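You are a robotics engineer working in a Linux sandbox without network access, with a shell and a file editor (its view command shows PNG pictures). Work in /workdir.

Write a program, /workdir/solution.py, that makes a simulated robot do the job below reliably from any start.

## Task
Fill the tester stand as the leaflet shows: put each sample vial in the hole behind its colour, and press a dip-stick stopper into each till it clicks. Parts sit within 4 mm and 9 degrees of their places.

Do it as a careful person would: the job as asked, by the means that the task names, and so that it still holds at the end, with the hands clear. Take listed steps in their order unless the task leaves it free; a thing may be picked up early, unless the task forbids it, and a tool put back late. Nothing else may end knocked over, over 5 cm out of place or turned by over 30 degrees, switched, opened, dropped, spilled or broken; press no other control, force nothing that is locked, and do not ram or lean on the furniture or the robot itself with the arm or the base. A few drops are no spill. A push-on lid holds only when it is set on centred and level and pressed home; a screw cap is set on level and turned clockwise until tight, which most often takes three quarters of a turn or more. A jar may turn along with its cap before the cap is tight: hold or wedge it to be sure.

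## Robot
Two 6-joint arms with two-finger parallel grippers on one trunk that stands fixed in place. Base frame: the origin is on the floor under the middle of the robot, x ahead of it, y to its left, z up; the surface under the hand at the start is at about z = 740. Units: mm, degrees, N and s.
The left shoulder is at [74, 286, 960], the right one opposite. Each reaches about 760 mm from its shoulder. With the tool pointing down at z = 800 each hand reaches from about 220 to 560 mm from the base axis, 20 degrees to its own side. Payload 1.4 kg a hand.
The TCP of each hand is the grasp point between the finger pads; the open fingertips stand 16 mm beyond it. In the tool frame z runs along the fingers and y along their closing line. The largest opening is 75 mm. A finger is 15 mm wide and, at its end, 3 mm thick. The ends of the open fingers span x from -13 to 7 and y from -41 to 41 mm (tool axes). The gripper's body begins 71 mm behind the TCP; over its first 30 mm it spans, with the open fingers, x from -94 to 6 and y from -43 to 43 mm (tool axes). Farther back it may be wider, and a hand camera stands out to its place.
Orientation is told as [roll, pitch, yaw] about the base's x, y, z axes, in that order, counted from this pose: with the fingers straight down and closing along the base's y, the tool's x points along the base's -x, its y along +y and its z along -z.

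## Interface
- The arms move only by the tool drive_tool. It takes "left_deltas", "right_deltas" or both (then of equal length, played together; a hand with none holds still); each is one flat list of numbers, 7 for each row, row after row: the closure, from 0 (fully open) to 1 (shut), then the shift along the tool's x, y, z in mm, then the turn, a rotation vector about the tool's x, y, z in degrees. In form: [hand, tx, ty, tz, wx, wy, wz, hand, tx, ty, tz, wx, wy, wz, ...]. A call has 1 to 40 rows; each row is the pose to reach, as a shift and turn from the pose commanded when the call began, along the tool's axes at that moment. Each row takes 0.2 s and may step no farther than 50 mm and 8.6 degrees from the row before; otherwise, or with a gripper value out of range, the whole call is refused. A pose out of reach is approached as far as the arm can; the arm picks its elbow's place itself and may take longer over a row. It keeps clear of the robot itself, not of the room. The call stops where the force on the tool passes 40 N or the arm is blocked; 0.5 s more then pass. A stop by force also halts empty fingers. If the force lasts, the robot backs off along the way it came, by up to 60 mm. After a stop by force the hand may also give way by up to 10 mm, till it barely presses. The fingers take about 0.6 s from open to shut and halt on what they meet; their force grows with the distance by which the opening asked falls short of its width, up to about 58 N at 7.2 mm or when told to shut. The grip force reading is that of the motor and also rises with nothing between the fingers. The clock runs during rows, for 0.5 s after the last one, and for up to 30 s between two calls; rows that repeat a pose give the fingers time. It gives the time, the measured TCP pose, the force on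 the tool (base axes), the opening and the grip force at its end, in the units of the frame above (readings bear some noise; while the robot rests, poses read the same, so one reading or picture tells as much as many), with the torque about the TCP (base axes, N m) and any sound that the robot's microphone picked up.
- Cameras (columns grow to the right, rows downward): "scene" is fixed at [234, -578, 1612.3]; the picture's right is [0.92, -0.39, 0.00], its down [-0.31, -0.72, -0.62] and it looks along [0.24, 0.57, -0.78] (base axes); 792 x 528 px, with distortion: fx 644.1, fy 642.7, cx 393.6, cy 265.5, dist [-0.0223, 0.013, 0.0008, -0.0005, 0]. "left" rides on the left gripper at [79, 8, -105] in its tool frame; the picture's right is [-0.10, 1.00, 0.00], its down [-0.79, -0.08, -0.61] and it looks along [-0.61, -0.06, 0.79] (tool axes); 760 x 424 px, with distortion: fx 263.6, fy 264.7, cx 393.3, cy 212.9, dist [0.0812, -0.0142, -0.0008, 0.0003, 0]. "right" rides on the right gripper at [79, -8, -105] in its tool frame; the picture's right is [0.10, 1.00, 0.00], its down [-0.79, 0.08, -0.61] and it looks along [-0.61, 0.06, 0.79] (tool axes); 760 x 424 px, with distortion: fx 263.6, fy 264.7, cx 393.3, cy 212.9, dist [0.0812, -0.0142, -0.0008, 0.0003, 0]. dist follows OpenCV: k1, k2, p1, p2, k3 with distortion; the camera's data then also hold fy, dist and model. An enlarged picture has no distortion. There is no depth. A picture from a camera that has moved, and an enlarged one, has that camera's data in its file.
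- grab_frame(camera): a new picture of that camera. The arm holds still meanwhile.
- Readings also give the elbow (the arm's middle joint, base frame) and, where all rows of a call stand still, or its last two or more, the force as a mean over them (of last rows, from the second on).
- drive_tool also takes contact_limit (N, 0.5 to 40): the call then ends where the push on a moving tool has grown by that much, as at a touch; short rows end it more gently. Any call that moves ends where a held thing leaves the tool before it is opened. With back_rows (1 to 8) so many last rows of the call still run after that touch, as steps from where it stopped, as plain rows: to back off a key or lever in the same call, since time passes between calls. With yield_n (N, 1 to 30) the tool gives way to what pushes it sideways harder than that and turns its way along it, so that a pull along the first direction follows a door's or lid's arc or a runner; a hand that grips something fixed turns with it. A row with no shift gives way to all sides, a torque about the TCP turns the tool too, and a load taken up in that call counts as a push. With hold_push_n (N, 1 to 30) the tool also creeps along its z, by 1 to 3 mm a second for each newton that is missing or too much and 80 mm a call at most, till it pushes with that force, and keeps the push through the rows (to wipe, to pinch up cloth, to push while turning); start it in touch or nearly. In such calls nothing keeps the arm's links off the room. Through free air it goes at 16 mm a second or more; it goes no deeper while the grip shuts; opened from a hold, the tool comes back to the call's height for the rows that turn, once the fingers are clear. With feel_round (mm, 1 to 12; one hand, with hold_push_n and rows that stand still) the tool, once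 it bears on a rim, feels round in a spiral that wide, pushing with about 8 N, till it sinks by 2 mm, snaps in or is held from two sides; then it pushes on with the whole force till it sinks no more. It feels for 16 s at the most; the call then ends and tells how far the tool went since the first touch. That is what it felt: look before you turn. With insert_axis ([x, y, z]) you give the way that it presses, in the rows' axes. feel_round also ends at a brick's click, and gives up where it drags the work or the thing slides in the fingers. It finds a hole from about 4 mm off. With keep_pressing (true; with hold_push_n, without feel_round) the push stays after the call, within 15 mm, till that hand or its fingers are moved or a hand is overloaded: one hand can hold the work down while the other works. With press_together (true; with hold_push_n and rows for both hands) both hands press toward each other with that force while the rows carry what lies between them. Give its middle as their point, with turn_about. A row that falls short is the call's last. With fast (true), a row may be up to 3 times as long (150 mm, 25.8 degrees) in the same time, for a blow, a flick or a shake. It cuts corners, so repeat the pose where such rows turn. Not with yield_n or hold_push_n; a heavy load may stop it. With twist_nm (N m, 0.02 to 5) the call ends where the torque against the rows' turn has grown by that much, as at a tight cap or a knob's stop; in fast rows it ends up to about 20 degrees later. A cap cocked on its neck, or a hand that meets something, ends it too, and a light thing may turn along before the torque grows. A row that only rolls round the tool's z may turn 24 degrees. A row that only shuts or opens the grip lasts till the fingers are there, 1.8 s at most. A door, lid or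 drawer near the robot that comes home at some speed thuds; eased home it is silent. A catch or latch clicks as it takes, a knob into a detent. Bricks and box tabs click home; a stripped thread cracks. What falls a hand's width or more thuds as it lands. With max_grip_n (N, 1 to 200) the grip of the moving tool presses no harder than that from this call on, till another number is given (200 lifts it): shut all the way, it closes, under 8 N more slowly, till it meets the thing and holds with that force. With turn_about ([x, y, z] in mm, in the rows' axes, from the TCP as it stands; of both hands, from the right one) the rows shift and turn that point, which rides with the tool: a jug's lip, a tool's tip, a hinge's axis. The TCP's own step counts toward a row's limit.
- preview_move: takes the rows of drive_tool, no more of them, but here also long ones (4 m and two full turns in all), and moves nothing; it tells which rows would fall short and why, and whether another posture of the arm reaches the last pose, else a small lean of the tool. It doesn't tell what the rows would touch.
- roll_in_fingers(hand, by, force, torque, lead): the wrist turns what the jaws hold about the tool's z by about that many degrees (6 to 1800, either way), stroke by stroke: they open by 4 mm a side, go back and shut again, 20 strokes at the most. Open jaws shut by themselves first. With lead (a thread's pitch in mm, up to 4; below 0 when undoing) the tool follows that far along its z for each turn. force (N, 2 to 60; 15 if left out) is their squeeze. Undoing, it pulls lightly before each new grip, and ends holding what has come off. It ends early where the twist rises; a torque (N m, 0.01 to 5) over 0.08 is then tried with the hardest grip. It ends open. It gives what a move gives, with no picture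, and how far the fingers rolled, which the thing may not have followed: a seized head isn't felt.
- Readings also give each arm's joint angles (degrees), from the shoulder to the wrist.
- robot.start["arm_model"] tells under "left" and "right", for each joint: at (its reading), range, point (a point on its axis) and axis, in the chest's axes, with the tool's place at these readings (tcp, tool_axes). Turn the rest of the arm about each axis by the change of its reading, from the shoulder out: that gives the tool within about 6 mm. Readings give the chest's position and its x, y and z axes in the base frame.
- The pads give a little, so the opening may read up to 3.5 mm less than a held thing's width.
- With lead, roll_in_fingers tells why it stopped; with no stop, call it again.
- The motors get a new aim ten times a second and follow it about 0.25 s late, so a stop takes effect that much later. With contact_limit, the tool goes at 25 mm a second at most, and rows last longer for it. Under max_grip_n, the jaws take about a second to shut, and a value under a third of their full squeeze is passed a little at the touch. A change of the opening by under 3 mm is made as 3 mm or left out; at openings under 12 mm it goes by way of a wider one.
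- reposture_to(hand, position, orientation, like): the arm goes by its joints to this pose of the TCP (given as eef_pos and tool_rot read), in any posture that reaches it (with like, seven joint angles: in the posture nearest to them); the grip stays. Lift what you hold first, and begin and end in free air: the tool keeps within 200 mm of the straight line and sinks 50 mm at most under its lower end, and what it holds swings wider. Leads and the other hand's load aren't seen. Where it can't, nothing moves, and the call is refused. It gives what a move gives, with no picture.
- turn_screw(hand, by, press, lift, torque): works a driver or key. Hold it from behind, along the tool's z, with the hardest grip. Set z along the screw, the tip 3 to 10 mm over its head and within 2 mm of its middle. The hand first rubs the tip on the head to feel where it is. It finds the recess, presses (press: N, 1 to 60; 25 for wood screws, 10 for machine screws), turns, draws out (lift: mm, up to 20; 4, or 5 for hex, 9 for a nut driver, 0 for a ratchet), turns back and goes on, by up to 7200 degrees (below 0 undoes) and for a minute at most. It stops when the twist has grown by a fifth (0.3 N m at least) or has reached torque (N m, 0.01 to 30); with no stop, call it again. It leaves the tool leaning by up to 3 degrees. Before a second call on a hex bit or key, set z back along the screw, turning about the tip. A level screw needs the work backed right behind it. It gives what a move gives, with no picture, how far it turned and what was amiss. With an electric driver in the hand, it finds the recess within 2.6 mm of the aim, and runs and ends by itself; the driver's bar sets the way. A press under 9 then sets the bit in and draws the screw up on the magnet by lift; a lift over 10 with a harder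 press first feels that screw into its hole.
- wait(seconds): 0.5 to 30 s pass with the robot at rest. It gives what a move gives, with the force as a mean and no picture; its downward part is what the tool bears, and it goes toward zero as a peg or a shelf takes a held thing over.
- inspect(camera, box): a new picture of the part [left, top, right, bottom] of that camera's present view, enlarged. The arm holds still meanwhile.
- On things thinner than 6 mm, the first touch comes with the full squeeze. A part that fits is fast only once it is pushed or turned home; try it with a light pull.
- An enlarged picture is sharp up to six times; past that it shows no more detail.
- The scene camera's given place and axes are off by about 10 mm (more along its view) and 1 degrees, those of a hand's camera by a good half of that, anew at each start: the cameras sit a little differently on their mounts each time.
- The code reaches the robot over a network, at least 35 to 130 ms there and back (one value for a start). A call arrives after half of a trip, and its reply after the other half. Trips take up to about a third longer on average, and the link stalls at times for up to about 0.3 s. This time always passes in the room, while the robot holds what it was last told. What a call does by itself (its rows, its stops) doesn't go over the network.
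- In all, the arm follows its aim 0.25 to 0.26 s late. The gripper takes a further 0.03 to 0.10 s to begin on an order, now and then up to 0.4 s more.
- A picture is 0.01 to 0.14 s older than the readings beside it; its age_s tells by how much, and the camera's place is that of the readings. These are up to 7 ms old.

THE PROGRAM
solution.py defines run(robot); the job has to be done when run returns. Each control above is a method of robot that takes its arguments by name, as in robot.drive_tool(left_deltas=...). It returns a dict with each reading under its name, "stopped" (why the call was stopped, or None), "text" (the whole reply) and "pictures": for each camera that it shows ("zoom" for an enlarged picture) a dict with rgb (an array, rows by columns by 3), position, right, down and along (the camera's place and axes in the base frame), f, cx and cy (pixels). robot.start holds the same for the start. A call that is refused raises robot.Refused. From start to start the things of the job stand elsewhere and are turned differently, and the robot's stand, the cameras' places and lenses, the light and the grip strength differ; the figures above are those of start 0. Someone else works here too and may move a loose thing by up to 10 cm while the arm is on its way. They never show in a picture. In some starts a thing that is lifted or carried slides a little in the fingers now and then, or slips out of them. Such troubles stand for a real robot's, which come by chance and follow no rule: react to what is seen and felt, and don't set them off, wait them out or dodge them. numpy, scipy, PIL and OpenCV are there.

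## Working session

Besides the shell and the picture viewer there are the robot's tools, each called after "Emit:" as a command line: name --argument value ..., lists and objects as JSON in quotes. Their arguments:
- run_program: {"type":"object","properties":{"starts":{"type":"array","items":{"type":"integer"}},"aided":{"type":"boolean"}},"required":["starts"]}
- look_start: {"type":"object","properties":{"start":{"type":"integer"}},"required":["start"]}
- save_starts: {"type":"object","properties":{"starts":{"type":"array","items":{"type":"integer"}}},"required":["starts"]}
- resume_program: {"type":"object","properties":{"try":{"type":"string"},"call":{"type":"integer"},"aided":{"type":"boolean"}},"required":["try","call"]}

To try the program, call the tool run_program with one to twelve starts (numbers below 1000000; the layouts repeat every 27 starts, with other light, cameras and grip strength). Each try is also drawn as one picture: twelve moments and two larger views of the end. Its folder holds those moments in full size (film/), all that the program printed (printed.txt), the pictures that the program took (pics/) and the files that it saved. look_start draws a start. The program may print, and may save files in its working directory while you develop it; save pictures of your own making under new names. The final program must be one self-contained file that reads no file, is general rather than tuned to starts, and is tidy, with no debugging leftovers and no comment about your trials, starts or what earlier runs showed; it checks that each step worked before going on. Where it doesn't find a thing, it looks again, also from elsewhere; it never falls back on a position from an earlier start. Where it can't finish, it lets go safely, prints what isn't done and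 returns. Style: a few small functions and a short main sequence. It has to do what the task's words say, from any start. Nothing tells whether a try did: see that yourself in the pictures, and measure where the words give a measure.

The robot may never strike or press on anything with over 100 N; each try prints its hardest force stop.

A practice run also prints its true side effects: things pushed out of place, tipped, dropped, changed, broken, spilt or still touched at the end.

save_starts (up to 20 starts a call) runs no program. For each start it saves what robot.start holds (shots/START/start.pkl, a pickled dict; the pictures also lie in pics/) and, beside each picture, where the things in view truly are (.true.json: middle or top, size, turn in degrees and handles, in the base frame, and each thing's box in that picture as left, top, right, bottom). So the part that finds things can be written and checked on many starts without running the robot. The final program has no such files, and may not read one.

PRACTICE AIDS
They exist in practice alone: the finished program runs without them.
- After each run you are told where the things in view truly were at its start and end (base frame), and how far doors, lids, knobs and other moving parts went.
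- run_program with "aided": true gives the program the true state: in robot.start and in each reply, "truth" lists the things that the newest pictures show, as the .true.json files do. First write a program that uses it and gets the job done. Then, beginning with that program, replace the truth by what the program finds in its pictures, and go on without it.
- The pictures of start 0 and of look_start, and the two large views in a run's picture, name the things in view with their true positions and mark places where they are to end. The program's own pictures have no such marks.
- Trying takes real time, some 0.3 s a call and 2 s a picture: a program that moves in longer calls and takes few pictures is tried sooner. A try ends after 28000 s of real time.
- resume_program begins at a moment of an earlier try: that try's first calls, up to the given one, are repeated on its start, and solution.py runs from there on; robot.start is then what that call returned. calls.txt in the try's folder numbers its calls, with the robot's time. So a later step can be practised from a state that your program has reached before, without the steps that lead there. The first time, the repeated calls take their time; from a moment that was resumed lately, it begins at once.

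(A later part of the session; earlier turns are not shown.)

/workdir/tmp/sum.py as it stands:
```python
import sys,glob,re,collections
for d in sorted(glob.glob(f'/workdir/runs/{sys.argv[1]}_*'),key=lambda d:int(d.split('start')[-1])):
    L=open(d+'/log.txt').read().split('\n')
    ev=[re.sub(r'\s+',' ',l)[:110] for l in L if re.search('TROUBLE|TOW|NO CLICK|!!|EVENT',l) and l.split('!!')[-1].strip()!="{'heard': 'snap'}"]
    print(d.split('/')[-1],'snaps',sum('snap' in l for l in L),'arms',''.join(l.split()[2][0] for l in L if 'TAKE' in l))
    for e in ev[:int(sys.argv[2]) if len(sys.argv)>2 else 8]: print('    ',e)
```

Emit:
run_program --starts '[0,1,2,3,4,5,6,8,9,10,11,12]' --aided true

```text
start 0: the program ran to its end; ended at 426 s after 424 calls; force stops 1, the hardest at 40 N; side effects: none; picture: runs/012_start0/film.png
truly, at the start (base frame, mm): marble tester stand middle [492.0, -86.0, 753.0], turned 161.0 degrees; pink sample vial middle [511.0, 185.0, 768.0], turned -60.0 degrees; green sample vial middle [497.0, 133.0, 768.0], turned -60.0 degrees; yellow sample vial middle [492.0, 218.0, 768.0], turned -60.0 degrees; purple sample vial middle [459.0, 199.0, 768.0], turned -60.0 degrees; orange sample vial middle [530.0, 152.0, 768.0], turned -60.0 degrees; blue sample vial middle [478.0, 166.0, 768.0], turned -60.0 degrees; dip-stick stopper middle [404.0, -239.0, 772.0], turned -67.0 degrees; dip-stick stopper middle [419.0, -274.0, 772.0], turned -67.0 degrees; dip-stick stopper middle [434.0, -309.0, 772.0], turned -67.0 degrees; dip-stick stopper middle [439.0, -224.0, 772.0], turned -67.0 degrees; dip-stick stopper middle [454.0, -259.0, 772.0], turned -67.0 degrees; dip-stick stopper middle [469.0, -294.0, 772.0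], turned -67.0 degrees; purple roll-on bottle middle [445.0, -454.0, 773.0], turned -90.0 degrees; yellow roll-on bottle middle [445.0, -510.0, 773.0], turned -90.0 degrees; blue roll-on bottle middle [445.0, -398.0, 773.0], turned -90.0 degrees
truly, at the end (base frame, mm): marble tester stand middle [475.0, -56.0, 753.0], turned 161.0 degrees; pink sample vial middle [520.0, -82.0, 771.0], turned -80.0 degrees; green sample vial middle [488.0, 135.0, 768.0], turned -59.0 degrees; yellow sample vial middle [488.0, -71.0, 771.0], turned -91.0 degrees; purple sample vial middle [456.0, -60.0, 771.0], turned -86.0 degrees; orange sample vial middle [424.0, -49.0, 771.0], turned -83.0 degrees; blue sample vial middle [392.0, -39.0, 771.0], turned -87.0 degrees; dip-stick stopper middle [520.0, -82.0, 781.0], turned -53.0 degrees; dip-stick stopper middle [488.0, -71.0, 781.0], turned -44.0 degrees; dip-stick stopper middle [456.0, -60.0, 781.0], turned -33.0 degrees; dip-stick stopper middle [424.0, -49.0, 781.0], turned -44.0 degrees; dip-stick stopper middle [392.0, -39.0, 781.0], turned -34.0 degrees; dip-stick stopper middle [465.0, -293.0, 772.0], turned -65.0 degrees; blue roll-on bottle middle [445.0, -398.0, 773.0], turned -90.0 degrees; purple roll-on bottle middle [445.0, -454.0, 773.0], turned -90.0 degrees; stopper block middle [432.0, -266.0, 763.0], turned -66.0 degrees
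Not done: the pink vial

start 1: the program crashed; ended at 329 s after 356 calls; force stops 0; side effects: tester plug is still touched; picture: runs/012_start1/film.png
truly, at the start (base frame, mm): marble tester stand middle [555.0, 32.0, 753.0], turned -75.0 degrees; pink sample vial middle [500.0, 255.0, 768.0], turned -76.0 degrees; green sample vial middle [473.0, 209.0, 768.0], turned -76.0 degrees; yellow sample vial middle [491.0, 292.0, 768.0], turned -76.0 degrees; purple sample vial middle [454.0, 283.0, 768.0], turned -76.0 degrees; orange sample vial middle [509.0, 218.0, 768.0], turned -76.0 degrees; blue sample vial middle [463.0, 246.0, 768.0], turned -76.0 degrees; dip-stick stopper middle [469.0, -135.0, 772.0], turned -86.0 degrees; dip-stick stopper middle [471.0, -172.0, 772.0], turned -86.0 degrees; dip-stick stopper middle [474.0, -210.0, 772.0], turned -86.0 degrees; dip-stick stopper middle [507.0, -132.0, 772.0], turned -86.0 degrees; dip-stick stopper middle [509.0, -170.0, 772.0], turned -86.0 degrees; dip-stick stopper middle [512.0, -208.0, 772.0], turned -86.0 degrees; yellow roll-on bottle middle [495.0, -410.0, 773.0], turned -90.0 degrees; purple roll-on bottle middle [495.0, -354.0, 773.0], turned -90.0 degrees; blue roll-on bottle middle [495.0, -298.0, 773.0], turned -90.0 degrees
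truly, at the end (base frame, mm): marble tester stand middle [555.0, 32.0, 753.0], turned -75.0 degrees; pink sample vial middle [543.0, 116.0, 771.0], turned -92.0 degrees; green sample vial middle [553.0, 84.0, 771.0], turned -88.0 degrees; yellow sample vial middle [561.0, 51.0, 771.0], turned -100.0 degrees; purple sample vial middle [447.0, 282.0, 768.0], turned -77.0 degrees; orange sample vial middle [502.0, 217.0, 768.0], turned -76.0 degrees; blue sample vial middle [570.0, 18.0, 771.0], turned -101.0 degrees; dip-stick stopper middle [543.0, 116.0, 781.0], turned -60.0 degrees; dip-stick stopper middle [470.0, -172.0, 772.0], turned -87.0 degrees; dip-stick stopper middle [553.0, 84.0, 780.0], turned -62.0 degrees; dip-stick stopper middle [506.0, -132.0, 772.0], turned -87.0 degrees; dip-stick stopper middle [508.0, -170.0, 772.0], turned -87.0 degrees; vial block middle [474.0, 249.0, 748.0], turned -77.0 degrees; tester stand leaflet middle [776.0, 123.0, 873.0], turned -87.0 degrees; stopper block middle [489.0, -171.0, 763.0], turned -87.0 degrees; blue roll-on bottle middle [495.0, -298.0, 773.0], turned -90.0 degrees
Not done: the blue vial
Not done: the orange vial
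Traceback (most recent call last):
  File "solution.py", line 855, in run
    try: _run(_Spy(robot))
         ~~~~^^^^^^^^^^^^^
  File "solution.py", line 822, in run
    fill(arms, stand, blocks, block, hole)
    ~~~~^^^^^^^^^^^^^^^^^^^^^^^^^^^^^^^^^^
  File "solution.py", line 802, in fill
    press(arm)
    ~~~~~^^^^^
  File "solution.py", line 705, in press
    arm.drive([arm.straining(rest, -UP * f) for f in range(push, -1, -3)])
    ~~~~~~~~~^^^^^^^^^^^^^^^^^^^^^^^^^^^^^^^^^^^^^^^^^^^^^^^^^^^^^^^^^^^^^
  File "solution.py", line 465, in drive
    self.reply = self.robot.drive_tool(**{f"{self.side}_deltas": [float(x) for x in rows]}, **options)
                 ~~~~~~~~~~~~~~~~~~~~~^^^^^^^^^^^^^^^^^^^^^^^^^^^^^^^^^^^^^^^^^^^^^^^^^^^^^^^^^^^^^^^^
  File "solution.py", line 839, in f
    r = getattr(s._r, k)(**kw)
Refused: row 1 steps farther than a row can; nothing moved

start 2: the program crashed; ended at 290 s after 305 calls; force stops 0; side effects: tester plug is still touched; picture: runs/012_start2/film.png
truly, at the start (base frame, mm): marble tester stand middle [518.0, 64.0, 753.0], turned -27.0 degrees; pink sample vial middle [605.0, 252.0, 768.0], turned -99.0 degrees; green sample vial middle [562.0, 220.0, 768.0], turned -99.0 degrees; yellow sample vial middle [611.0, 289.0, 768.0], turned -99.0 degrees; purple sample vial middle [573.0, 295.0, 768.0], turned -99.0 degrees; orange sample vial middle [599.0, 214.0, 768.0], turned -99.0 degrees; blue sample vial middle [567.0, 258.0, 768.0], turned -99.0 degrees; dip-stick stopper middle [521.0, -65.0, 772.0], turned -107.0 degrees; dip-stick stopper middle [510.0, -101.0, 772.0], turned -107.0 degrees; dip-stick stopper middle [500.0, -138.0, 772.0], turned -107.0 degrees; dip-stick stopper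 middle [558.0, -75.0, 772.0], turned -107.0 degrees; dip-stick stopper middle [547.0, -112.0, 772.0], turned -107.0 degrees; dip-stick stopper middle [536.0, -148.0, 772.0], turned -107.0 degrees; yellow roll-on bottle middle [545.0, -410.0, 773.0], turned -90.0 degrees; purple roll-on bottle middle [545.0, -354.0, 773.0], turned -90.0 degrees; vial block middle [586.0, 255.0, 748.0], turned -99.0 degrees
truly, at the end (base frame, mm): marble tester stand middle [518.0, 64.0, 753.0], turned -27.0 degrees; pink sample vial middle [448.0, 113.0, 771.0], turned -119.0 degrees; green sample vial middle [477.0, 97.0, 771.0], turned -112.0 degrees; yellow sample vial middle [507.0, 80.0, 771.0], turned -138.0 degrees; purple sample vial middle [538.0, 64.0, 771.0], turned -136.0 degrees; orange sample vial middle [589.0, 217.0, 768.0], turned -97.0 degrees; blue sample vial middle [569.0, 50.0, 771.0], turned -137.0 degrees; dip-stick stopper middle [520.0, -66.0, 772.0], turned -107.0 degrees; dip-stick stopper middle [509.0, -102.0, 772.0], turned -107.0 degrees; dip-stick stopper middle [569.0, 50.0, 780.0], turned -94.0 degrees; dip-stick stopper middle [556.0, -77.0, 772.0], turned -107.0 degrees; dip-stick stopper middle [545.0, -113.0, 772.0], turned -107.0 degrees; dip-stick stopper middle [534.0, -150.0, 772.0], turned -107.0 degrees; stopper block middle [527.0, -108.0, 763.0], turned -107.0 degrees; vial block middle [575.0, 257.0, 748.0], turned -98.0 degrees; tester stand leaflet middle [831.0, 108.0, 873.0], turned -99.0 degrees
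Not done: the blue vial
Traceback (most recent call last):
  File "solution.py", line 855, in run
    try: _run(_Spy(robot))
         ~~~~^^^^^^^^^^^^^
  File "solution.py", line 822, in run
    fill(arms, stand, blocks, block, hole)
    ~~~~^^^^^^^^^^^^^^^^^^^^^^^^^^^^^^^^^^
  File "solution.py", line 802, in fill
    press(arm)
    ~~~~~^^^^^
  File "solution.py", line 705, in press
    arm.drive([arm.straining(rest, -UP * f) for f in range(push, -1, -3)])
    ~~~~~~~~~^^^^^^^^^^^^^^^^^^^^^^^^^^^^^^^^^^^^^^^^^^^^^^^^^^^^^^^^^^^^^
  File "solution.py", line 465, in drive
    self.reply = self.robot.drive_tool(**{f"{self.side}_deltas": [float(x) for x in rows]}, **options)
                 ~~~~~~~~~~~~~~~~~~~~~^^^^^^^^^^^^^^^^^^^^^^^^^^^^^^^^^^^^^^^^^^^^^^^^^^^^^^^^^^^^^^^^
  File "solution.py", line 839, in f
    r = getattr(s._r, k)(**kw)
Refused: row 1 steps farther than a row can; nothing moved

start 3: the program crashed; ended at 457 s after 426 calls; force stops 0; side effects: tester plug is still touched; picture: runs/012_start3/film.png
truly, at the start (base frame, mm): marble tester stand middle [545.0, -69.0, 753.0], turned 22.0 degrees; pink sample vial middle [534.0, 103.0, 768.0], turned -92.0 degrees; green sample vial middle [495.0, 66.0, 768.0], turned -92.0 degrees; yellow sample vial middle [535.0, 141.0, 768.0], turned -92.0 degrees; purple sample vial middle [497.0, 142.0, 768.0], turned -92.0 degrees; orange sample vial middle [533.0, 65.0, 768.0], turned -92.0 degrees; blue sample vial middle [496.0, 104.0, 768.0], turned -92.0 degrees; dip-stick stopper middle [545.0, -193.0, 772.0], turned -82.0 degrees; dip-stick stopper middle [550.0, -231.0, 772.0], turned -82.0 degrees; dip-stick stopper middle [555.0, -269.0, 772.0], turned -82.0 degrees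; dip-stick stopper middle [583.0, -188.0, 772.0], turned -82.0 degrees; dip-stick stopper middle [588.0, -226.0, 772.0], turned -82.0 degrees; dip-stick stopper middle [593.0, -263.0, 772.0], turned -82.0 degrees; stopper block middle [569.0, -228.0, 763.0], turned -82.0 degrees; vial block middle [515.0, 103.0, 748.0], turned -92.0 degrees; blue roll-on bottle middle [495.0, -448.0, 773.0], turned -90.0 degrees
truly, at the end (base frame, mm): marble tester stand middle [485.0, -21.0, 753.0], turned 38.0 degrees; pink sample vial middle [517.0, 111.0, 768.0], turned -96.0 degrees; green sample vial middle [471.0, 81.0, 769.0], turned -99.0 degrees; yellow sample vial middle [521.0, 148.0, 768.0], turned -96.0 degrees; purple sample vial middle [492.0, -3.0, 771.0], turned -96.0 degrees; orange sample vial middle [521.0, 20.0, 772.0], turned -87.0 degrees; blue sample vial middle [376.0, -80.0, 747.0], turned 6.0 degrees; dip-stick stopper middle [502.0, -76.0, 772.0], turned -126.0 degrees; dip-stick stopper middle [534.0, 29.0, 791.0], turned -59.0 degrees; dip-stick stopper middle [456.0, -137.0, 772.0], turned -132.0 degrees; dip-stick stopper middle [532.0, -99.0, 772.0], turned -125.0 degrees; dip-stick stopper middle [509.0, -129.0, 772.0], turned -126.0 degrees; dip-stick stopper middle [486.0, -159.0, 772.0], turned -121.0 degrees; vial block middle [498.0, 113.0, 748.0], turned -96.0 degrees; stopper block middle [493.0, -118.0, 763.0], turned -127.0 degrees; tester stand leaflet middle [799.0, -95.0, 873.0], turned -96.0 degrees
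Not done: the yellow vial
Not done: the green vial
Not done: the pink vial
Not done: the blue stopper
Traceback (most recent call last):
  File "solution.py", line 855, in run
    try: _run(_Spy(robot))
         ~~~~^^^^^^^^^^^^^
  File "solution.py", line 822, in run
    fill(arms, stand, blocks, block, hole)
    ~~~~^^^^^^^^^^^^^^^^^^^^^^^^^^^^^^^^^^
  File "solution.py", line 802, in fill
    press(arm)
    ~~~~~^^^^^
  File "solution.py", line 700, in press
    arm.drive([arm.straining(rest, -UP * f) for f in (*range(push, force, 3), force, force)])
    ~~~~~~~~~^^^^^^^^^^^^^^^^^^^^^^^^^^^^^^^^^^^^^^^^^^^^^^^^^^^^^^^^^^^^^^^^^^^^^^^^^^^^^^^^
  File "solution.py", line 465, in drive
    self.reply = self.robot.drive_tool(**{f"{self.side}_deltas": [float(x) for x in rows]}, **options)
                 ~~~~~~~~~~~~~~~~~~~~~^^^^^^^^^^^^^^^^^^^^^^^^^^^^^^^^^^^^^^^^^^^^^^^^^^^^^^^^^^^^^^^^
  File "solution.py", line 839, in f
    r = getattr(s._r, k)(**kw)
Refused: row 1 steps farther than a row can; nothing moved

start 4: the program crashed; ended at 286 s after 279 calls; force stops 0; side effects: tester plug is still touched; picture: runs/012_start4/film.png
truly, at the start (base frame, mm): marble tester stand middle [567.0, 2.0, 753.0], turned 143.0 degrees; pink sample vial middle [510.0, 167.0, 768.0], turned -118.0 degrees; green sample vial middle [458.0, 152.0, 768.0], turned -118.0 degrees; yellow sample vial middle [528.0, 201.0, 768.0], turned -118.0 degrees; purple sample vial middle [494.0, 219.0, 768.0], turned -118.0 degrees; orange sample vial middle [492.0, 134.0, 768.0], turned -118.0 degrees; blue sample vial middle [476.0, 185.0, 768.0], turned -118.0 degrees; dip-stick stopper middle [470.0, -192.0, 772.0], turned -71.0 degrees; dip-stick stopper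 middle [483.0, -228.0, 772.0], turned -71.0 degrees; dip-stick stopper middle [495.0, -264.0, 772.0], turned -71.0 degrees; dip-stick stopper middle [506.0, -180.0, 772.0], turned -71.0 degrees; dip-stick stopper middle [519.0, -216.0, 772.0], turned -71.0 degrees; dip-stick stopper middle [531.0, -252.0, 772.0], turned -71.0 degrees; yellow roll-on bottle middle [445.0, -460.0, 773.0], turned -90.0 degrees; purple roll-on bottle middle [445.0, -404.0, 773.0], turned -90.0 degrees; blue roll-on bottle middle [445.0, -348.0, 773.0], turned -90.0 degrees
truly, at the end (base frame, mm): marble tester stand middle [533.0, 23.0, 753.0], turned 143.0 degrees; pink sample vial middle [569.0, -15.0, 771.0], turned -137.0 degrees; green sample vial middle [450.0, 154.0, 768.0], turned -117.0 degrees; yellow sample vial middle [542.0, 4.0, 771.0], turned -134.0 degrees; purple sample vial middle [514.0, 25.0, 771.0], turned -138.0 degrees; orange sample vial middle [486.0, 46.0, 771.0], turned -126.0 degrees; blue sample vial middle [460.0, 65.0, 771.0], turned -134.0 degrees; dip-stick stopper middle [569.0, -15.0, 781.0], turned -57.0 degrees; dip-stick stopper middle [482.0, -229.0, 772.0], turned -71.0 degrees; dip-stick stopper middle [494.0, -264.0, 772.0], turned -71.0 degrees; dip-stick stopper middle [505.0, -180.0, 772.0], turned -71.0 degrees; dip-stick stopper middle [518.0, -216.0, 772.0], turned -71.0 degrees; dip-stick stopper middle [530.0, -252.0, 772.0], turned -71.0 degrees; stopper block middle [500.0, -222.0, 763.0], turned -71.0 degrees; vial block middle [485.0, 179.0, 748.0], turned -118.0 degrees; tester stand leaflet middle [808.0, -30.0, 873.0], turned -93.0 degrees
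Not done: the pink vial
Traceback (most recent call last):
  File "solution.py", line 855, in run
    try: _run(_Spy(robot))
         ~~~~^^^^^^^^^^^^^
  File "solution.py", line 822, in run
    fill(arms, stand, blocks, block, hole)
    ~~~~^^^^^^^^^^^^^^^^^^^^^^^^^^^^^^^^^^
  File "solution.py", line 802, in fill
    press(arm)
    ~~~~~^^^^^
  File "solution.py", line 705, in press
    arm.drive([arm.straining(rest, -UP * f) for f in range(push, -1, -3)])
    ~~~~~~~~~^^^^^^^^^^^^^^^^^^^^^^^^^^^^^^^^^^^^^^^^^^^^^^^^^^^^^^^^^^^^^
  File "solution.py", line 465, in drive
    self.reply = self.robot.drive_tool(**{f"{self.side}_deltas": [float(x) for x in rows]}, **options)
                 ~~~~~~~~~~~~~~~~~~~~~^^^^^^^^^^^^^^^^^^^^^^^^^^^^^^^^^^^^^^^^^^^^^^^^^^^^^^^^^^^^^^^^
  File "solution.py", line 839, in f
    r = getattr(s._r, k)(**kw)
Refused: row 1 steps farther than a row can; nothing moved

start 5: the program crashed; ended at 247 s after 252 calls; force stops 0; side effects: tester plug is still touched; picture: runs/012_start5/film.png
truly, at the start (base frame, mm): marble tester stand middle [530.0, 18.0, 753.0], turned 52.0 degrees; pink sample vial middle [503.0, 211.0, 768.0], turned -85.0 degrees; green sample vial middle [468.0, 170.0, 768.0], turned -85.0 degrees; yellow sample vial middle [499.0, 249.0, 768.0], turned -85.0 degrees; purple sample vial middle [462.0, 246.0, 768.0], turned -85.0 degrees; orange sample vial middle [506.0, 173.0, 768.0], turned -85.0 degrees; blue sample vial middle [465.0, 208.0, 768.0], turned -85.0 degrees; dip-stick stopper middle [485.0, -167.0, 772.0], turned -77.0 degrees; dip-stick stopper middle [494.0, -204.0, 772.0], turned -77.0 degrees; dip-stick stopper middle [502.0, -241.0, 772.0], turned -77.0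 degrees; dip-stick stopper middle [522.0, -159.0, 772.0], turned -77.0 degrees; dip-stick stopper middle [531.0, -196.0, 772.0], turned -77.0 degrees; dip-stick stopper middle [539.0, -233.0, 772.0], turned -77.0 degrees; yellow roll-on bottle middle [445.0, -460.0, 773.0], turned -90.0 degrees; purple roll-on bottle middle [445.0, -404.0, 773.0], turned -90.0 degrees; blue roll-on bottle middle [445.0, -348.0, 773.0], turned -90.0 degrees
truly, at the end (base frame, mm): marble tester stand middle [531.0, 18.0, 753.0], turned 52.0 degrees; pink sample vial middle [471.0, -43.0, 771.0], turned -112.0 degrees; green sample vial middle [491.0, -16.0, 771.0], turned -104.0 degrees; yellow sample vial middle [512.0, 11.0, 771.0], turned -111.0 degrees; purple sample vial middle [533.0, 38.0, 771.0], turned -108.0 degrees; orange sample vial middle [555.0, 64.0, 771.0], turned -95.0 degrees; blue sample vial middle [577.0, 91.0, 771.0], turned -95.0 degrees; dip-stick stopper middle [576.0, 91.0, 781.0], turned -52.0 degrees; dip-stick stopper middle [493.0, -204.0, 772.0], turned -77.0 degrees; dip-stick stopper middle [502.0, -241.0, 772.0], turned -77.0 degrees; dip-stick stopper middle [522.0, -159.0, 772.0], turned -77.0 degrees; dip-stick stopper middle [530.0, -196.0, 772.0], turned -77.0 degrees; dip-stick stopper middle [539.0, -233.0, 772.0], turned -77.0 degrees; vial block middle [472.0, 209.0, 748.0], turned -85.0 degrees; tester stand leaflet middle [787.0, 18.0, 873.0], turned -97.0 degrees; blue roll-on bottle middle [445.0, -348.0, 773.0], turned -90.0 degrees
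Traceback (most recent call last):
  File "solution.py", line 855, in run
    try: _run(_Spy(robot))
         ~~~~^^^^^^^^^^^^^
  File "solution.py", line 822, in run
    fill(arms, stand, blocks, block, hole)
    ~~~~^^^^^^^^^^^^^^^^^^^^^^^^^^^^^^^^^^
  File "solution.py", line 802, in fill
    press(arm)
    ~~~~~^^^^^
  File "solution.py", line 705, in press
    arm.drive([arm.straining(rest, -UP * f) for f in range(push, -1, -3)])
    ~~~~~~~~~^^^^^^^^^^^^^^^^^^^^^^^^^^^^^^^^^^^^^^^^^^^^^^^^^^^^^^^^^^^^^
  File "solution.py", line 465, in drive
    self.reply = self.robot.drive_tool(**{f"{self.side}_deltas": [float(x) for x in rows]}, **options)
                 ~~~~~~~~~~~~~~~~~~~~~^^^^^^^^^^^^^^^^^^^^^^^^^^^^^^^^^^^^^^^^^^^^^^^^^^^^^^^^^^^^^^^^
  File "solution.py", line 839, in f
    r = getattr(s._r, k)(**kw)
Refused: row 1 steps farther than a row can; nothing moved

start 6: the program crashed; ended at 278 s after 264 calls; force stops 0; side effects: tester plug is still touched; picture: runs/012_start6/film.png
truly, at the start (base frame, mm): marble tester stand middle [678.0, 77.0, 753.0], turned -22.0 degrees; pink sample vial middle [579.0, 273.0, 768.0], turned -96.0 degrees; green sample vial middle [537.0, 239.0, 768.0], turned -96.0 degrees; yellow sample vial middle [583.0, 310.0, 768.0], turned -96.0 degrees; purple sample vial middle [545.0, 314.0, 768.0], turned -96.0 degrees; orange sample vial middle [575.0, 235.0, 768.0], turned -96.0 degrees; blue sample vial middle [541.0, 277.0, 768.0], turned -96.0 degrees; dip-stick stopper middle [519.0, -71.0, 772.0], turned -110.0 degrees; dip-stick stopper middle [506.0, -107.0, 772.0], turned -110.0 degrees; dip-stick stopper middle [493.0, -143.0, 772.0], turned -110.0 degrees; dip-stick stopper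 middle [554.0, -84.0, 772.0], turned -110.0 degrees; dip-stick stopper middle [542.0, -120.0, 772.0], turned -110.0 degrees; dip-stick stopper middle [529.0, -156.0, 772.0], turned -110.0 degrees; yellow roll-on bottle middle [595.0, -410.0, 773.0], turned -90.0 degrees; purple roll-on bottle middle [595.0, -354.0, 773.0], turned -90.0 degrees; blue roll-on bottle middle [595.0, -298.0, 773.0], turned -90.0 degrees
truly, at the end (base frame, mm): marble tester stand middle [576.0, 114.0, 753.0], turned -20.0 degrees; pink sample vial middle [501.0, 152.0, 771.0], turned -110.0 degrees; green sample vial middle [531.0, 141.0, 771.0], turned -103.0 degrees; yellow sample vial middle [564.0, 130.0, 771.0], turned -116.0 degrees; purple sample vial middle [595.0, 117.0, 771.0], turned -117.0 degrees; orange sample vial middle [565.0, 235.0, 768.0], turned -93.0 degrees; blue sample vial middle [629.0, 106.0, 771.0], turned -112.0 degrees; dip-stick stopper middle [629.0, 106.0, 780.0], turned -92.0 degrees; dip-stick stopper middle [505.0, -107.0, 772.0], turned -109.0 degrees; dip-stick stopper middle [493.0, -143.0, 772.0], turned -109.0 degrees; dip-stick stopper middle [553.0, -83.0, 772.0], turned -109.0 degrees; dip-stick stopper middle [541.0, -119.0, 772.0], turned -109.0 degrees; dip-stick stopper middle [528.0, -155.0, 772.0], turned -109.0 degrees; vial block middle [548.0, 274.0, 748.0], turned -94.0 degrees; stopper block middle [523.0, -113.0, 763.0], turned -109.0 degrees; tester stand leaflet middle [927.0, 150.0, 873.0], turned -97.0 degrees
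Not done: the blue vial
Traceback (most recent call last):
  File "solution.py", line 855, in run
    try: _run(_Spy(robot))
         ~~~~^^^^^^^^^^^^^
  File "solution.py", line 822, in run
    fill(arms, stand, blocks, block, hole)
    ~~~~^^^^^^^^^^^^^^^^^^^^^^^^^^^^^^^^^^
  File "solution.py", line 802, in fill
    press(arm)
    ~~~~~^^^^^
  File "solution.py", line 705, in press
    arm.drive([arm.straining(rest, -UP * f) for f in range(push, -1, -3)])
    ~~~~~~~~~^^^^^^^^^^^^^^^^^^^^^^^^^^^^^^^^^^^^^^^^^^^^^^^^^^^^^^^^^^^^^
  File "solution.py", line 465, in drive
    self.reply = self.robot.drive_tool(**{f"{self.side}_deltas": [float(x) for x in rows]}, **options)
                 ~~~~~~~~~~~~~~~~~~~~~^^^^^^^^^^^^^^^^^^^^^^^^^^^^^^^^^^^^^^^^^^^^^^^^^^^^^^^^^^^^^^^^
  File "solution.py", line 839, in f
    r = getattr(s._r, k)(**kw)
Refused: row 1 steps farther than a row can; nothing moved

start 8: the program ran to its end; ended at 423 s after 410 calls; force stops 0; side effects: none; picture: runs/012_start8/film.png
truly, at the start (base frame, mm): marble tester stand middle [497.0, -20.0, 753.0], turned 136.0 degrees; pink sample vial middle [503.0, 173.0, 768.0], turned -111.0 degrees; green sample vial middle [454.0, 151.0, 768.0], turned -111.0 degrees; yellow sample vial middle [517.0, 208.0, 768.0], turned -111.0 degrees; purple sample vial middle [481.0, 222.0, 768.0], turned -111.0 degrees; orange sample vial middle [490.0, 137.0, 768.0], turned -111.0 degrees; blue sample vial middle [468.0, 186.0, 768.0], turned -111.0 degrees; dip-stick stopper middle [475.0, -203.0, 772.0], turned -114.0 degrees; dip-stick stopper middle [460.0, -238.0, 772.0], turned -114.0 degrees; dip-stick stopper middle [445.0, -273.0, 772.0], turned -114.0 degrees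; dip-stick stopper middle [510.0, -219.0, 772.0], turned -114.0 degrees; dip-stick stopper middle [495.0, -254.0, 772.0], turned -114.0 degrees; dip-stick stopper middle [479.0, -288.0, 772.0], turned -114.0 degrees; stopper block middle [477.0, -246.0, 763.0], turned -114.0 degrees; blue roll-on bottle middle [445.0, -348.0, 773.0], turned -90.0 degrees; red roll-on bottle middle [505.0, -348.0, 773.0], turned -90.0 degrees
truly, at the end (base frame, mm): marble tester stand middle [497.0, -20.0, 753.0], turned 136.0 degrees; pink sample vial middle [528.0, -63.0, 771.0], turned -131.0 degrees; green sample vial middle [443.0, 152.0, 768.0], turned -108.0 degrees; yellow sample vial middle [503.0, -39.0, 771.0], turned -136.0 degrees; purple sample vial middle [479.0, -16.0, 771.0], turned -137.0 degrees; orange sample vial middle [454.0, 8.0, 771.0], turned -122.0 degrees; blue sample vial middle [430.0, 31.0, 771.0], turned -129.0 degrees; dip-stick stopper middle [454.0, 8.0, 781.0], turned -87.0 degrees; dip-stick stopper middle [503.0, -39.0, 781.0], turned -93.0 degrees; dip-stick stopper middle [528.0, -63.0, 781.0], turned -91.0 degrees; dip-stick stopper middle [504.0, -221.0, 772.0], turned -115.0 degrees; dip-stick stopper middle [430.0, 31.0, 781.0], turned -83.0 degrees; dip-stick stopper middle [479.0, -16.0, 781.0], turned -82.0 degrees; blue roll-on bottle middle [445.0, -348.0, 773.0], turned -90.0 degrees; purple roll-on bottle middle [445.0, -404.0, 773.0], turned -90.0 degrees; yellow roll-on bottle middle [445.0, -460.0, 773.0], turned -90.0 degrees
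Not done: the pink vial

start 9: the program ran to its end; ended at 520 s after 576 calls; force stops 0; side effects: tester green is still touched; picture: runs/012_start9/film.png
truly, at the start (base frame, mm): marble tester stand middle [575.0, 102.0, 753.0], turned -6.0 degrees; pink sample vial middle [586.0, 251.0, 768.0], turned -66.0 degrees; green sample vial middle [567.0, 200.0, 768.0], turned -66.0 degrees; yellow sample vial middle [571.0, 285.0, 768.0], turned -66.0 degrees; purple sample vial middle [536.0, 270.0, 768.0], turned -66.0 degrees; orange sample vial middle [602.0, 216.0, 768.0], turned -66.0 degrees; blue sample vial middle [552.0, 235.0, 768.0], turned -66.0 degrees; dip-stick stopper middle [483.0, -68.0, 772.0], turned -80.0 degrees; dip-stick stopper middle [489.0, -105.0, 772.0], turned -80.0 degrees; dip-stick stopper middle [496.0, -143.0, 772.0], turned -80.0 degrees; dip-stick stopper middle [520.0, -61.0, 772.0], turned -80.0 degrees; dip-stick stopper middle [527.0, -98.0, 772.0], turned -80.0 degrees; dip-stick stopper middle [534.0, -136.0, 772.0], turned -80.0 degrees; yellow roll-on bottle middle [495.0, -410.0, 773.0], turned -90.0 degrees; purple roll-on bottle middle [495.0, -354.0, 773.0], turned -90.0 degrees; blue roll-on bottle middle [495.0, -298.0, 773.0], turned -90.0 degrees
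truly, at the end (base frame, mm): marble tester stand middle [575.0, 102.0, 753.0], turned -6.0 degrees; pink sample vial middle [582.0, 251.0, 768.0], turned -67.0 degrees; green sample vial middle [222.0, 405.0, 919.0], turned -55.0 degrees; yellow sample vial middle [567.0, 286.0, 768.0], turned -68.0 degrees; purple sample vial middle [559.0, 114.0, 771.0], turned -87.0 degrees; orange sample vial middle [597.0, 216.0, 768.0], turned -67.0 degrees; blue sample vial middle [626.0, 106.0, 771.0], turned -88.0 degrees; dip-stick stopper middle [483.0, -68.0, 772.0], turned -80.0 degrees; dip-stick stopper middle [489.0, -105.0, 772.0], turned -80.0 degrees; dip-stick stopper middle [496.0, -143.0, 772.0], turned -80.0 degrees; dip-stick stopper middle [520.0, -61.0, 772.0], turned -80.0 degrees; dip-stick stopper middle [527.0, -98.0, 772.0], turned -80.0 degrees; dip-stick stopper middle [534.0, -136.0, 772.0], turned -80.0 degrees; purple roll-on bottle middle [495.0, -354.0, 773.0], turned -90.0 degrees; yellow roll-on bottle middle [495.0, -410.0, 773.0], turned -90.0 degrees; blue roll-on bottle middle [495.0, -298.0, 773.0], turned -90.0 degrees
Not done: the blue vial
Not done: the purple vial
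Not done: the green vial
Not done: the pink vial
Not done: the orange stopper
Not done: the yellow stopper

start 10: the program ran to its end; ended at 554 s after 637 calls; force stops 0; side effects: tester pink is still touched; picture: runs/012_start10/film.png
truly, at the start (base frame, mm): marble tester stand middle [569.0, 20.0, 753.0], turned -20.0 degrees; pink sample vial middle [452.0, 203.0, 768.0], turned -118.0 degrees; green sample vial middle [400.0, 188.0, 768.0], turned -118.0 degrees; yellow sample vial middle [470.0, 236.0, 768.0], turned -118.0 degrees; purple sample vial middle [436.0, 254.0, 768.0], turned -118.0 degrees; orange sample vial middle [433.0, 169.0, 768.0], turned -118.0 degrees; blue sample vial middle [418.0, 221.0, 768.0], turned -118.0 degrees; dip-stick stopper middle [504.0, -131.0, 772.0], turned -84.0 degrees; dip-stick stopper middle [509.0, -169.0, 772.0], turned -84.0 degrees; dip-stick stopper middle [513.0, -207.0, 772.0], turned -84.0 degrees; dip-stick stopper middle [542.0, -127.0, 772.0], turned -84.0 degrees; dip-stick stopper middle [546.0, -165.0, 772.0], turned -84.0 degrees; dip-stick stopper middle [551.0, -202.0, 772.0], turned -84.0 degrees; vial block middle [435.0, 212.0, 748.0], turned -118.0 degrees; yellow roll-on bottle middle [495.0, -410.0, 773.0], turned -90.0 degrees; purple roll-on bottle middle [495.0, -354.0, 773.0], turned -90.0 degrees
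truly, at the end (base frame, mm): marble tester stand middle [550.0, 36.0, 753.0], turned -19.0 degrees; pink sample vial middle [97.0, 219.0, 932.0], turned -97.0 degrees; green sample vial middle [505.0, 61.0, 771.0], turned -126.0 degrees; yellow sample vial middle [538.0, 50.0, 771.0], turned -136.0 degrees; purple sample vial middle [569.0, 39.0, 771.0], turned -134.0 degrees; orange sample vial middle [427.0, 171.0, 768.0], turned -117.0 degrees; blue sample vial middle [602.0, 28.0, 771.0], turned -135.0 degrees; dip-stick stopper middle [504.0, -131.0, 772.0], turned -84.0 degrees; dip-stick stopper middle [509.0, -169.0, 772.0], turned -84.0 degrees; dip-stick stopper middle [513.0, -207.0, 772.0], turned -84.0 degrees; dip-stick stopper middle [542.0, -127.0, 772.0], turned -84.0 degrees; dip-stick stopper middle [546.0, -165.0, 772.0], turned -84.0 degrees; dip-stick stopper middle [551.0, -202.0, 772.0], turned -84.0 degrees; purple roll-on bottle middle [495.0, -354.0, 773.0], turned -90.0 degrees; yellow roll-on bottle middle [495.0, -410.0, 773.0], turned -90.0 degrees; blue roll-on bottle middle [495.0, -298.0, 773.0], turned -90.0 degrees
Not done: the blue vial
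Not done: the pink vial
Not done: the orange stopper
Not done: the purple stopper
Not done: the yellow stopper
Not done: the green stopper

start 11: the program crashed; ended at 25 s after 33 calls; force stops 0; side effects: none; picture: runs/012_start11/film.png
truly, at the start (base frame, mm): marble tester stand middle [500.0, 22.0, 753.0], turned 53.0 degrees; pink sample vial middle [563.0, 233.0, 768.0], turned -72.0 degrees; green sample vial middle [539.0, 185.0, 768.0], turned -72.0 degrees; yellow sample vial middle [552.0, 269.0, 768.0], turned -72.0 degrees; orange sample vial middle [575.0, 197.0, 768.0], turned -72.0 degrees; blue sample vial middle [527.0, 221.0, 768.0], turned -72.0 degrees; dip-stick stopper middle [469.0, -171.0, 772.0], turned -110.0 degrees; dip-stick stopper middle [456.0, -207.0, 772.0], turned -110.0 degrees; dip-stick stopper middle [443.0, -243.0, 772.0], turned -110.0 degrees; dip-stick stopper middle [505.0, -184.0, 772.0], turned -110.0 degrees; dip-stick stopper middle [492.0, -220.0, 772.0], turned -110.0 degrees; dip-stick stopper middle [479.0, -256.0, 772.0], turned -110.0 degrees; yellow roll-on bottle middle [445.0, -460.0, 773.0], turned -90.0 degrees; purple roll-on bottle middle [445.0, -404.0, 773.0], turned -90.0 degrees; blue roll-on bottle middle [445.0, -348.0, 773.0], turned -90.0 degrees; green roll-on bottle middle [505.0, -460.0, 773.0], turned -90.0 degrees
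truly, at the end (base frame, mm): marble tester stand middle [500.0, 22.0, 753.0], turned 53.0 degrees; dip-stick stopper middle [469.0, -171.0, 772.0], turned -110.0 degrees; dip-stick stopper middle [456.0, -207.0, 772.0], turned -110.0 degrees; dip-stick stopper middle [443.0, -243.0, 772.0], turned -110.0 degrees; dip-stick stopper middle [505.0, -184.0, 772.0], turned -110.0 degrees; dip-stick stopper middle [492.0, -220.0, 772.0], turned -110.0 degrees; dip-stick stopper middle [479.0, -256.0, 772.0], turned -110.0 degrees; stopper block middle [474.0, -213.0, 763.0], turned -110.0 degrees; blue roll-on bottle middle [445.0, -348.0, 773.0], turned -90.0 degrees; purple roll-on bottle middle [445.0, -404.0, 773.0], turned -90.0 degrees; red roll-on bottle middle [505.0, -348.0, 773.0], turned -90.0 degrees; vial block middle [545.0, 227.0, 748.0], turned -72.0 degrees; pink roll-on bottle middle [505.0, -404.0, 773.0], turned -90.0 degrees; yellow roll-on bottle middle [445.0, -460.0, 773.0], turned -90.0 degrees; green roll-on bottle middle [505.0, -460.0, 773.0], turned -90.0 degrees; price card middle [590.0, -400.0, 772.0], turned -90.0 degrees
Traceback (most recent call last):
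  File "solution.py", line 855, in run
    try: _run(_Spy(robot))
         ~~~~^^^^^^^^^^^^^
  File "solution.py", line 818, in run
    find(arm, block)
    ~~~~^^^^^^^^^^^^
  File "solution.py", line 587, in find
    raise Trouble(f"the {thing.name} was not found")
<run_path>.Trouble: the stopper block was not found

start 12: the program crashed; ended at 376 s after 369 calls; force stops 0; side effects: tester plug is still touched; picture: runs/012_start12/film.png
truly, at the start (base frame, mm): marble tester stand middle [571.0, 41.0, 753.0], turned 26.0 degrees; pink sample vial middle [482.0, 190.0, 768.0], turned -91.0 degrees; green sample vial middle [443.0, 153.0, 768.0], turned -91.0 degrees; yellow sample vial middle [483.0, 228.0, 768.0], turned -91.0 degrees; purple sample vial middle [445.0, 229.0, 768.0], turned -91.0 degrees; orange sample vial middle [481.0, 152.0, 768.0], turned -91.0 degrees; blue sample vial middle [444.0, 191.0, 768.0], turned -91.0 degrees; dip-stick stopper middle [496.0, -188.0, 772.0], turned -66.0 degrees; dip-stick stopper middle [511.0, -222.0, 772.0], turned -66.0 degrees; dip-stick stopper middle [526.0, -257.0, 772.0], turned -66.0 degrees; dip-stick stopper middle [530.0, -172.0, 772.0], turned -66.0 degrees; dip-stick stopper middle [546.0, -207.0, 772.0], turned -66.0 degrees; dip-stick stopper middle [561.0, -242.0, 772.0], turned -66.0 degrees; yellow roll-on bottle middle [445.0, -460.0, 773.0], turned -90.0 degrees; purple roll-on bottle middle [445.0, -404.0, 773.0], turned -90.0 degrees; blue roll-on bottle middle [445.0, -348.0, 773.0], turned -90.0 degrees
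truly, at the end (base frame, mm): marble tester stand middle [507.0, 18.0, 753.0], turned 27.0 degrees; pink sample vial middle [427.0, -11.0, 771.0], turned -110.0 degrees; green sample vial middle [457.0, 3.0, 771.0], turned -99.0 degrees; yellow sample vial middle [487.0, 19.0, 771.0], turned -102.0 degrees; purple sample vial middle [518.0, 34.0, 771.0], turned -105.0 degrees; orange sample vial middle [549.0, 50.0, 771.0], turned -96.0 degrees; blue sample vial middle [579.0, 64.0, 771.0], turned -94.0 degrees; dip-stick stopper middle [549.0, 50.0, 780.0], turned -45.0 degrees; dip-stick stopper middle [510.0, -223.0, 772.0], turned -65.0 degrees; dip-stick stopper middle [526.0, -258.0, 772.0], turned -65.0 degrees; dip-stick stopper middle [529.0, -173.0, 772.0], turned -65.0 degrees; dip-stick stopper middle [545.0, -207.0, 772.0], turned -65.0 degrees; dip-stick stopper middle [561.0, -242.0, 772.0], turned -65.0 degrees; vial block middle [449.0, 192.0, 748.0], turned -91.0 degrees; stopper block middle [528.0, -215.0, 763.0], turned -65.0 degrees; tester stand leaflet middle [829.0, 54.0, 873.0], turned -91.0 degrees
Not done: the blue stopper
Traceback (most recent call last):
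  File "solution.py", line 855, in run
    try: _run(_Spy(robot))
         ~~~~^^^^^^^^^^^^^
  File "solution.py", line 822, in run
    fill(arms, stand, blocks, block, hole)
    ~~~~^^^^^^^^^^^^^^^^^^^^^^^^^^^^^^^^^^
  File "solution.py", line 802, in fill
    press(arm)
    ~~~~~^^^^^
  File "solution.py", line 705, in press
    arm.drive([arm.straining(rest, -UP * f) for f in range(push, -1, -3)])
    ~~~~~~~~~^^^^^^^^^^^^^^^^^^^^^^^^^^^^^^^^^^^^^^^^^^^^^^^^^^^^^^^^^^^^^
  File "solution.py", line 465, in drive
    self.reply = self.robot.drive_tool(**{f"{self.side}_deltas": [float(x) for x in rows]}, **options)
                 ~~~~~~~~~~~~~~~~~~~~~^^^^^^^^^^^^^^^^^^^^^^^^^^^^^^^^^^^^^^^^^^^^^^^^^^^^^^^^^^^^^^^^
  File "solution.py", line 839, in f
    r = getattr(s._r, k)(**kw)
Refused: row 1 steps farther than a row can; nothing moved
```

```bash
cd /workdir; python3 tmp/sum.py 012
```

```text
012_start0 snaps 5 arms lllllrrrrr
     [24] TOW left 2 [-0.5 0.9 0. ] 40
     [42] TROUBLE the hole is out of reach
     [61] TROUBLE the tester stand was not where it had been
     [67] TROUBLE the tester stand was not where it had been
     [73] TROUBLE the tester stand was not where it had been
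     [79] TROUBLE the tester stand was not where it had been
     [85] TROUBLE the tester stand was not where it had been
     [381] !! {'stopped': 'stopped in row 3 (right hand): the force on the tool passed its limit at 40 N (the readi
012_start1 snaps 2 arms lllllr
     [48] TROUBLE the tester stand was not where it had been
     [59] TROUBLE the tester stand was not where it had been
     [70] TROUBLE the tester stand was not where it had been
     [81] TROUBLE the tester stand was not where it had been
     [92] TROUBLE the tester stand was not where it had been
     [103] TROUBLE the tester stand was not where it had been
     [114] TROUBLE the tester stand was not where it had been
     [125] TROUBLE the tester stand was not where it had been
012_start2 snaps 1 arms lllllr
     [48] TROUBLE the tester stand was not where it had been
     [64] TROUBLE the vial did not go in
     [76] TROUBLE the tester stand was not where it had been
     [87] TROUBLE the tester stand was not where it had been
     [98] TROUBLE the tester stand was not where it had been
     [109] TROUBLE the tester stand was not where it had been
     [244] TROUBLE the tester stand was not where it had been
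     [282] TROUBLE the tester stand was not where it had been
012_start3 snaps 0 arms rrlllllllllllllllllllr
     [47] TROUBLE the tester stand was not where it had been
     [58] TROUBLE the tester stand was not where it had been
     [69] TROUBLE the tester stand was not where it had been
     [80] TROUBLE the tester stand was not where it had been
     [162] TROUBLE the vial did not go in
     [188] TROUBLE the vial block was not where it had been
     [194] TROUBLE the vial block was not where it had been
     [200] TROUBLE the vial block was not where it had been
012_start4 snaps 1 arms lllllr
     [24] TOW left 3 [-0.9 0.5 0. ] 45
     [42] TROUBLE the hole is out of reach
     [61] TROUBLE the tester stand was not where it had been
     [72] TROUBLE the tester stand was not where it had been
     [78] TROUBLE the tester stand was not where it had been
     [89] TROUBLE the tester stand was not where it had been
     [100] TROUBLE the tester stand was not where it had been
     [278] !! {'stopped': 'stopped in row 5 (right hand): the arm was blocked; the commanded pose is now the measur
012_start5 snaps 1 arms lllllll
     [251] !! {'stopped': 'stopped in row 5 (left hand): the arm was blocked; the commanded pose is now the measure
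012_start6 snaps 1 arms llllll
     [24] TOW left 1 [-0.9 0.3 0. ] 115
     [43] TROUBLE the hole is out of reach
     [62] TROUBLE the tester stand was not where it had been
     [68] TROUBLE the tester stand was not where it had been
     [74] TROUBLE the tester stand was not where it had been
     [80] TROUBLE the tester stand was not where it had been
     [86] TROUBLE the tester stand was not where it had been
     [263] !! {'stopped': 'stopped in row 5 (left hand): the arm was blocked; the commanded pose is now the measure
012_start8 snaps 5 arms lllllrrrrr
     [41] TROUBLE the tester stand was not where it had been
     [47] TROUBLE the tester stand was not where it had been
     [53] TROUBLE the tester stand was not where it had been
     [59] TROUBLE the tester stand was not where it had been
     [65] TROUBLE the tester stand was not where it had been
     [71] TROUBLE the tester stand was not where it had been
012_start9 snaps 0 arms lll
     [51] TROUBLE the tester stand was not where it had been
     [63] TROUBLE the tester stand was not where it had been
     [75] TROUBLE the tester stand was not where it had been
     [87] TROUBLE the tester stand was not where it had been
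     [99] TROUBLE the tester stand was not where it had been
     [111] TROUBLE the tester stand was not where it had been
     [127] TROUBLE the vial did not go in
     [135] !! {'stopped': 'stopped in row 4 (left hand): the arm was blocked; the commanded pose is now the measure
012_start10 snaps 0 arms lllll
     [24] TOW left 2 [-0.8 0.6 0. ] 35
     [42] TROUBLE the hole is out of reach
     [66] TROUBLE the tester stand was not where it had been
     [77] TROUBLE the tester stand was not where it had been
     [88] TROUBLE the tester stand was not where it had been
     [99] TROUBLE the tester stand was not where it had been
     [110] TROUBLE the tester stand was not where it had been
     [188] TROUBLE the vial did not go in
012_start11 snaps 0 arms 
012_start12 snaps 1 arms llllllrrrrrr
     [84] TROUBLE the vial did not go in
     [101] TROUBLE the vial did not go in
     [244] TOW left 2 [-0.9 -0.3 0. ] 75
     [262] TROUBLE the hole is out of reach
     [277] TROUBLE the stopper block was not where it had been
     [291] TROUBLE the stopper block was not where it had been
     [305] TROUBLE the stopper block was not where it had been
     [319] TROUBLE the stopper block was not where it had been
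```

```bash
cd /workdir && grep -h -A1 "stopped" runs/012_start{0,1,2,4,5,6,12}/log.txt | cut -c1-330; for s in 0 8 1; do echo $s; grep -m1 -B7 "stand was not" runs/012_start$s/log.txt | grep fit| cut -c1-150; done; grep fit runs/012_start11/log.txt | cut -c1-120 | head -8
```

```text
[381]    !! {'stopped': 'stopped in row 3 (right hand): the force on the tool passed its limit at 40 N (the readings are from after the stop); the commanded pose is now the measured one', 'stops so far': '1, the hardest at 40 N', 'stopped in row 3 (right hand)': 'the force on the tool passed its limit at 40 N (the readings are f
[381]     rest [-1.6  0.8 -0.9]
--
[355]    !! {'stopped': 'stopped in row 5 (right hand): the arm was blocked; the commanded pose is now the measured one', 'heard': 'snap', 'stops so far': 1, 'stopped in row 5 (right hand)': 'the arm was blocked; the commanded pose is now the measured one'}
[355]     press 21 [-1.3  2.2 -1.2] [0.7 0.2 0.1] [-5.5 -4.  -0.2]
--
[304]    !! {'stopped': 'stopped in row 5 (right hand): the arm was blocked; the commanded pose is now the measured one', 'heard': 'snap', 'stops so far': 1, 'stopped in row 5 (right hand)': 'the arm was blocked; the commanded pose is now the measured one'}
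[304]     press 21 [-1.1  2.7 -1.7] [0.2 0.  0.1] [-3.2 -1.2  3. ]
--
[278]    !! {'stopped': 'stopped in row 5 (right hand): the arm was blocked; the commanded pose is now the measured one', 'heard': 'snap', 'stops so far': 1, 'stopped in row 5 (right hand)': 'the arm was blocked; the commanded pose is now the measured one'}
[278]     press 21 [ 0.2  0.5 -1.2] [0.  0.1 0.2] [-0.7 -1.  -0.2]
--
[251]    !! {'stopped': 'stopped in row 5 (left hand): the arm was blocked; the commanded pose is now the measured one', 'heard': 'snap', 'stops so far': 1, 'stopped in row 5 (left hand)': 'the arm was blocked; the commanded pose is now the measured one'}
[251]     press 21 [ 0.4  0.7 -1.4] [-0.2  0.2  0.1] [0.5 0.2 0.3]
--
[263]    !! {'stopped': 'stopped in row 5 (left hand): the arm was blocked; the commanded pose is now the measured one', 'heard': 'snap', 'stops so far': 1, 'stopped in row 5 (left hand)': 'the arm was blocked; the commanded pose is now the measured one'}
[263]     press 21 [ 1.3 -0.6 -1.4] [-0.1 -0.1  0.1] [ 3.  -1.5  1.3]
--
[368]    !! {'stopped': 'stopped in row 5 (right hand): the arm was blocked; the commanded pose is now the measured one', 'heard': 'snap', 'stops so far': 1, 'stopped in row 5 (right hand)': 'the arm was blocked; the commanded pose is now the measured one'}
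[368]     press 21 [-1.4 -0.2 -1.8] [-0.5  0.6  0.1] [ 0.1 -0.7  1.3]
0
[52]   fit left vial block 0.99 [494.7 171.  742.9] [ 0.1 -0.5  0.2] [-0.   0.1  0. ] -59.7 tip [509.6 180.8 780.8]
[58]   fit left tester stand 0.21 [484.2 -63.  734.5] [ 4.3 -4.1 -6.2] [-0. -0.  0.] 162.1 tip [555.5 -90.6 881.1]
[58]   fit left tester stand 0.59 [472.1 -67.  746.4] [-0.5  0.3  0.9] [-0.2 -0.7  0. ] 162.2 tip [555.5 -90.6 881.1]
[61]   fit left tester stand 0.87 [478.5 -56.9 737.6] [ 0.4 -0.3 -0.5] [-0.6 -0.1  0. ] 162.1 tip [349.8 169.1 939.7]
8
[32]   fit left vial block 0.94 [487.1 178.9 733.8] [ 0.2  0.4 -0.2] [-0.  0.  0.] 71.0 tip [503.8 172.3 773.3]
[38]   fit left tester stand 0.0 [501.2 -16.9 737. ] [0. 0. 0.] [-0. -0.  0.] 137.4 tip [557.  -79.  883.1]
[38]   fit left tester stand 0.0 [540.2 -13.9 737. ] [0. 0. 0.] [0. 0. 0.] 5.0 tip [557.  -79.  883.1]
[41]   fit left tester stand 0.99 [502.1 -12.9 735.7] [ 0.4  0.4 -0.3] [-0.4 -0.1  0. ] 137.5 tip [351.  169.4 938.6]
1
[40]   fit left tester stand 0.0 [544.9  14.4 740.5] [-1.7  3.9 -0.8] [ 0. -0.  0.] -79.4 tip [571.  -68.  881.1]
[40]   fit left tester stand 0.32 [564.9  20.  742.9] [ 0.  -0.3 -0.4] [ 0.   1.1 -0. ] -79.1 tip [571.  -68.  881.1]
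[43]   fit left tester stand 0.44 [804.  181.9 730.9] [ 4.   1.1 -2.3] [-0.2  0.2  0. ] -111.3 tip [351.2 169.8 939.1]
[44]   fit left tester stand 0.46 [805.2 181.9 730.1] [ 3.   1.2 -2.2] [-0.3  0.2  0. ] -111.1 tip [351.2 169.8 939. ]
[45]   fit left tester stand 0.23 [802.3 179.  741.1] [ 0.7  1.  -0.4] [-0.1  0.3  0. ] -100.0 tip [351.2 169.8 939. ]
[48]   fit left tester stand 0.97 [551.9   2.3 739.1] [ 0.4 -0.1 -0.1] [ 0.8 -1.3  0. ] -79.0 tip [330.   30.4 940.7]
[8]   fit right tester stand 0.74 [497.1  25.6 710.3] [ 11.7   9.4 -12.2] [ 2.6  2.3 -0. ] 56.5 tip [ 350.6 -171.4  939.
[11]   fit right stopper block 0.62 [ 464.4 -210.9  724.8] [-0.1  0.2  0. ] [ 0.2 -1.   0. ] 72.4 tip [ 351.2 -170.   93
[12]   fit right stopper block 0.39 [ 487.5 -198.6  725.2] [ 1.7  1.6 -3.4] [ 0.1 -1.1  0. ] 162.3 tip [ 351.2 -170.   9
[13]   fit right stopper block 0.38 [ 476.  -234.7  726.1] [ 1.8 -0.1 -4.1] [ 0.3 -1.2  0. ] 162.4 tip [ 351.2 -170.   9
[16]   fit right stopper block 0.13 [495.2 175.2 749. ] [-2.8 -3.5  3.3] [ 0.1 -0.1  0. ] 53.2 tip [330.8 -31.6 940.8]
[17]   fit right stopper block 0.09 [514.9 178.2 736.8] [-2.4 -0.4 -0.5] [ 0.  0. -0.] 136.2 tip [330.8 -31.6 940.8]
[18]   fit right stopper block 0.12 [505.  219.4 722.9] [ 6.9  8.1 -8.2] [-0. -0.  0.] -40.0 tip [330.8 -31.6 940.8]
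[21]   fit right stopper block 0.57 [ 460.9 -209.1  729.9] [-0.2  0.3 -0. ] [-0.4 -0.8  0. ] -107.6 tip [ 418.9 -259.7  
```

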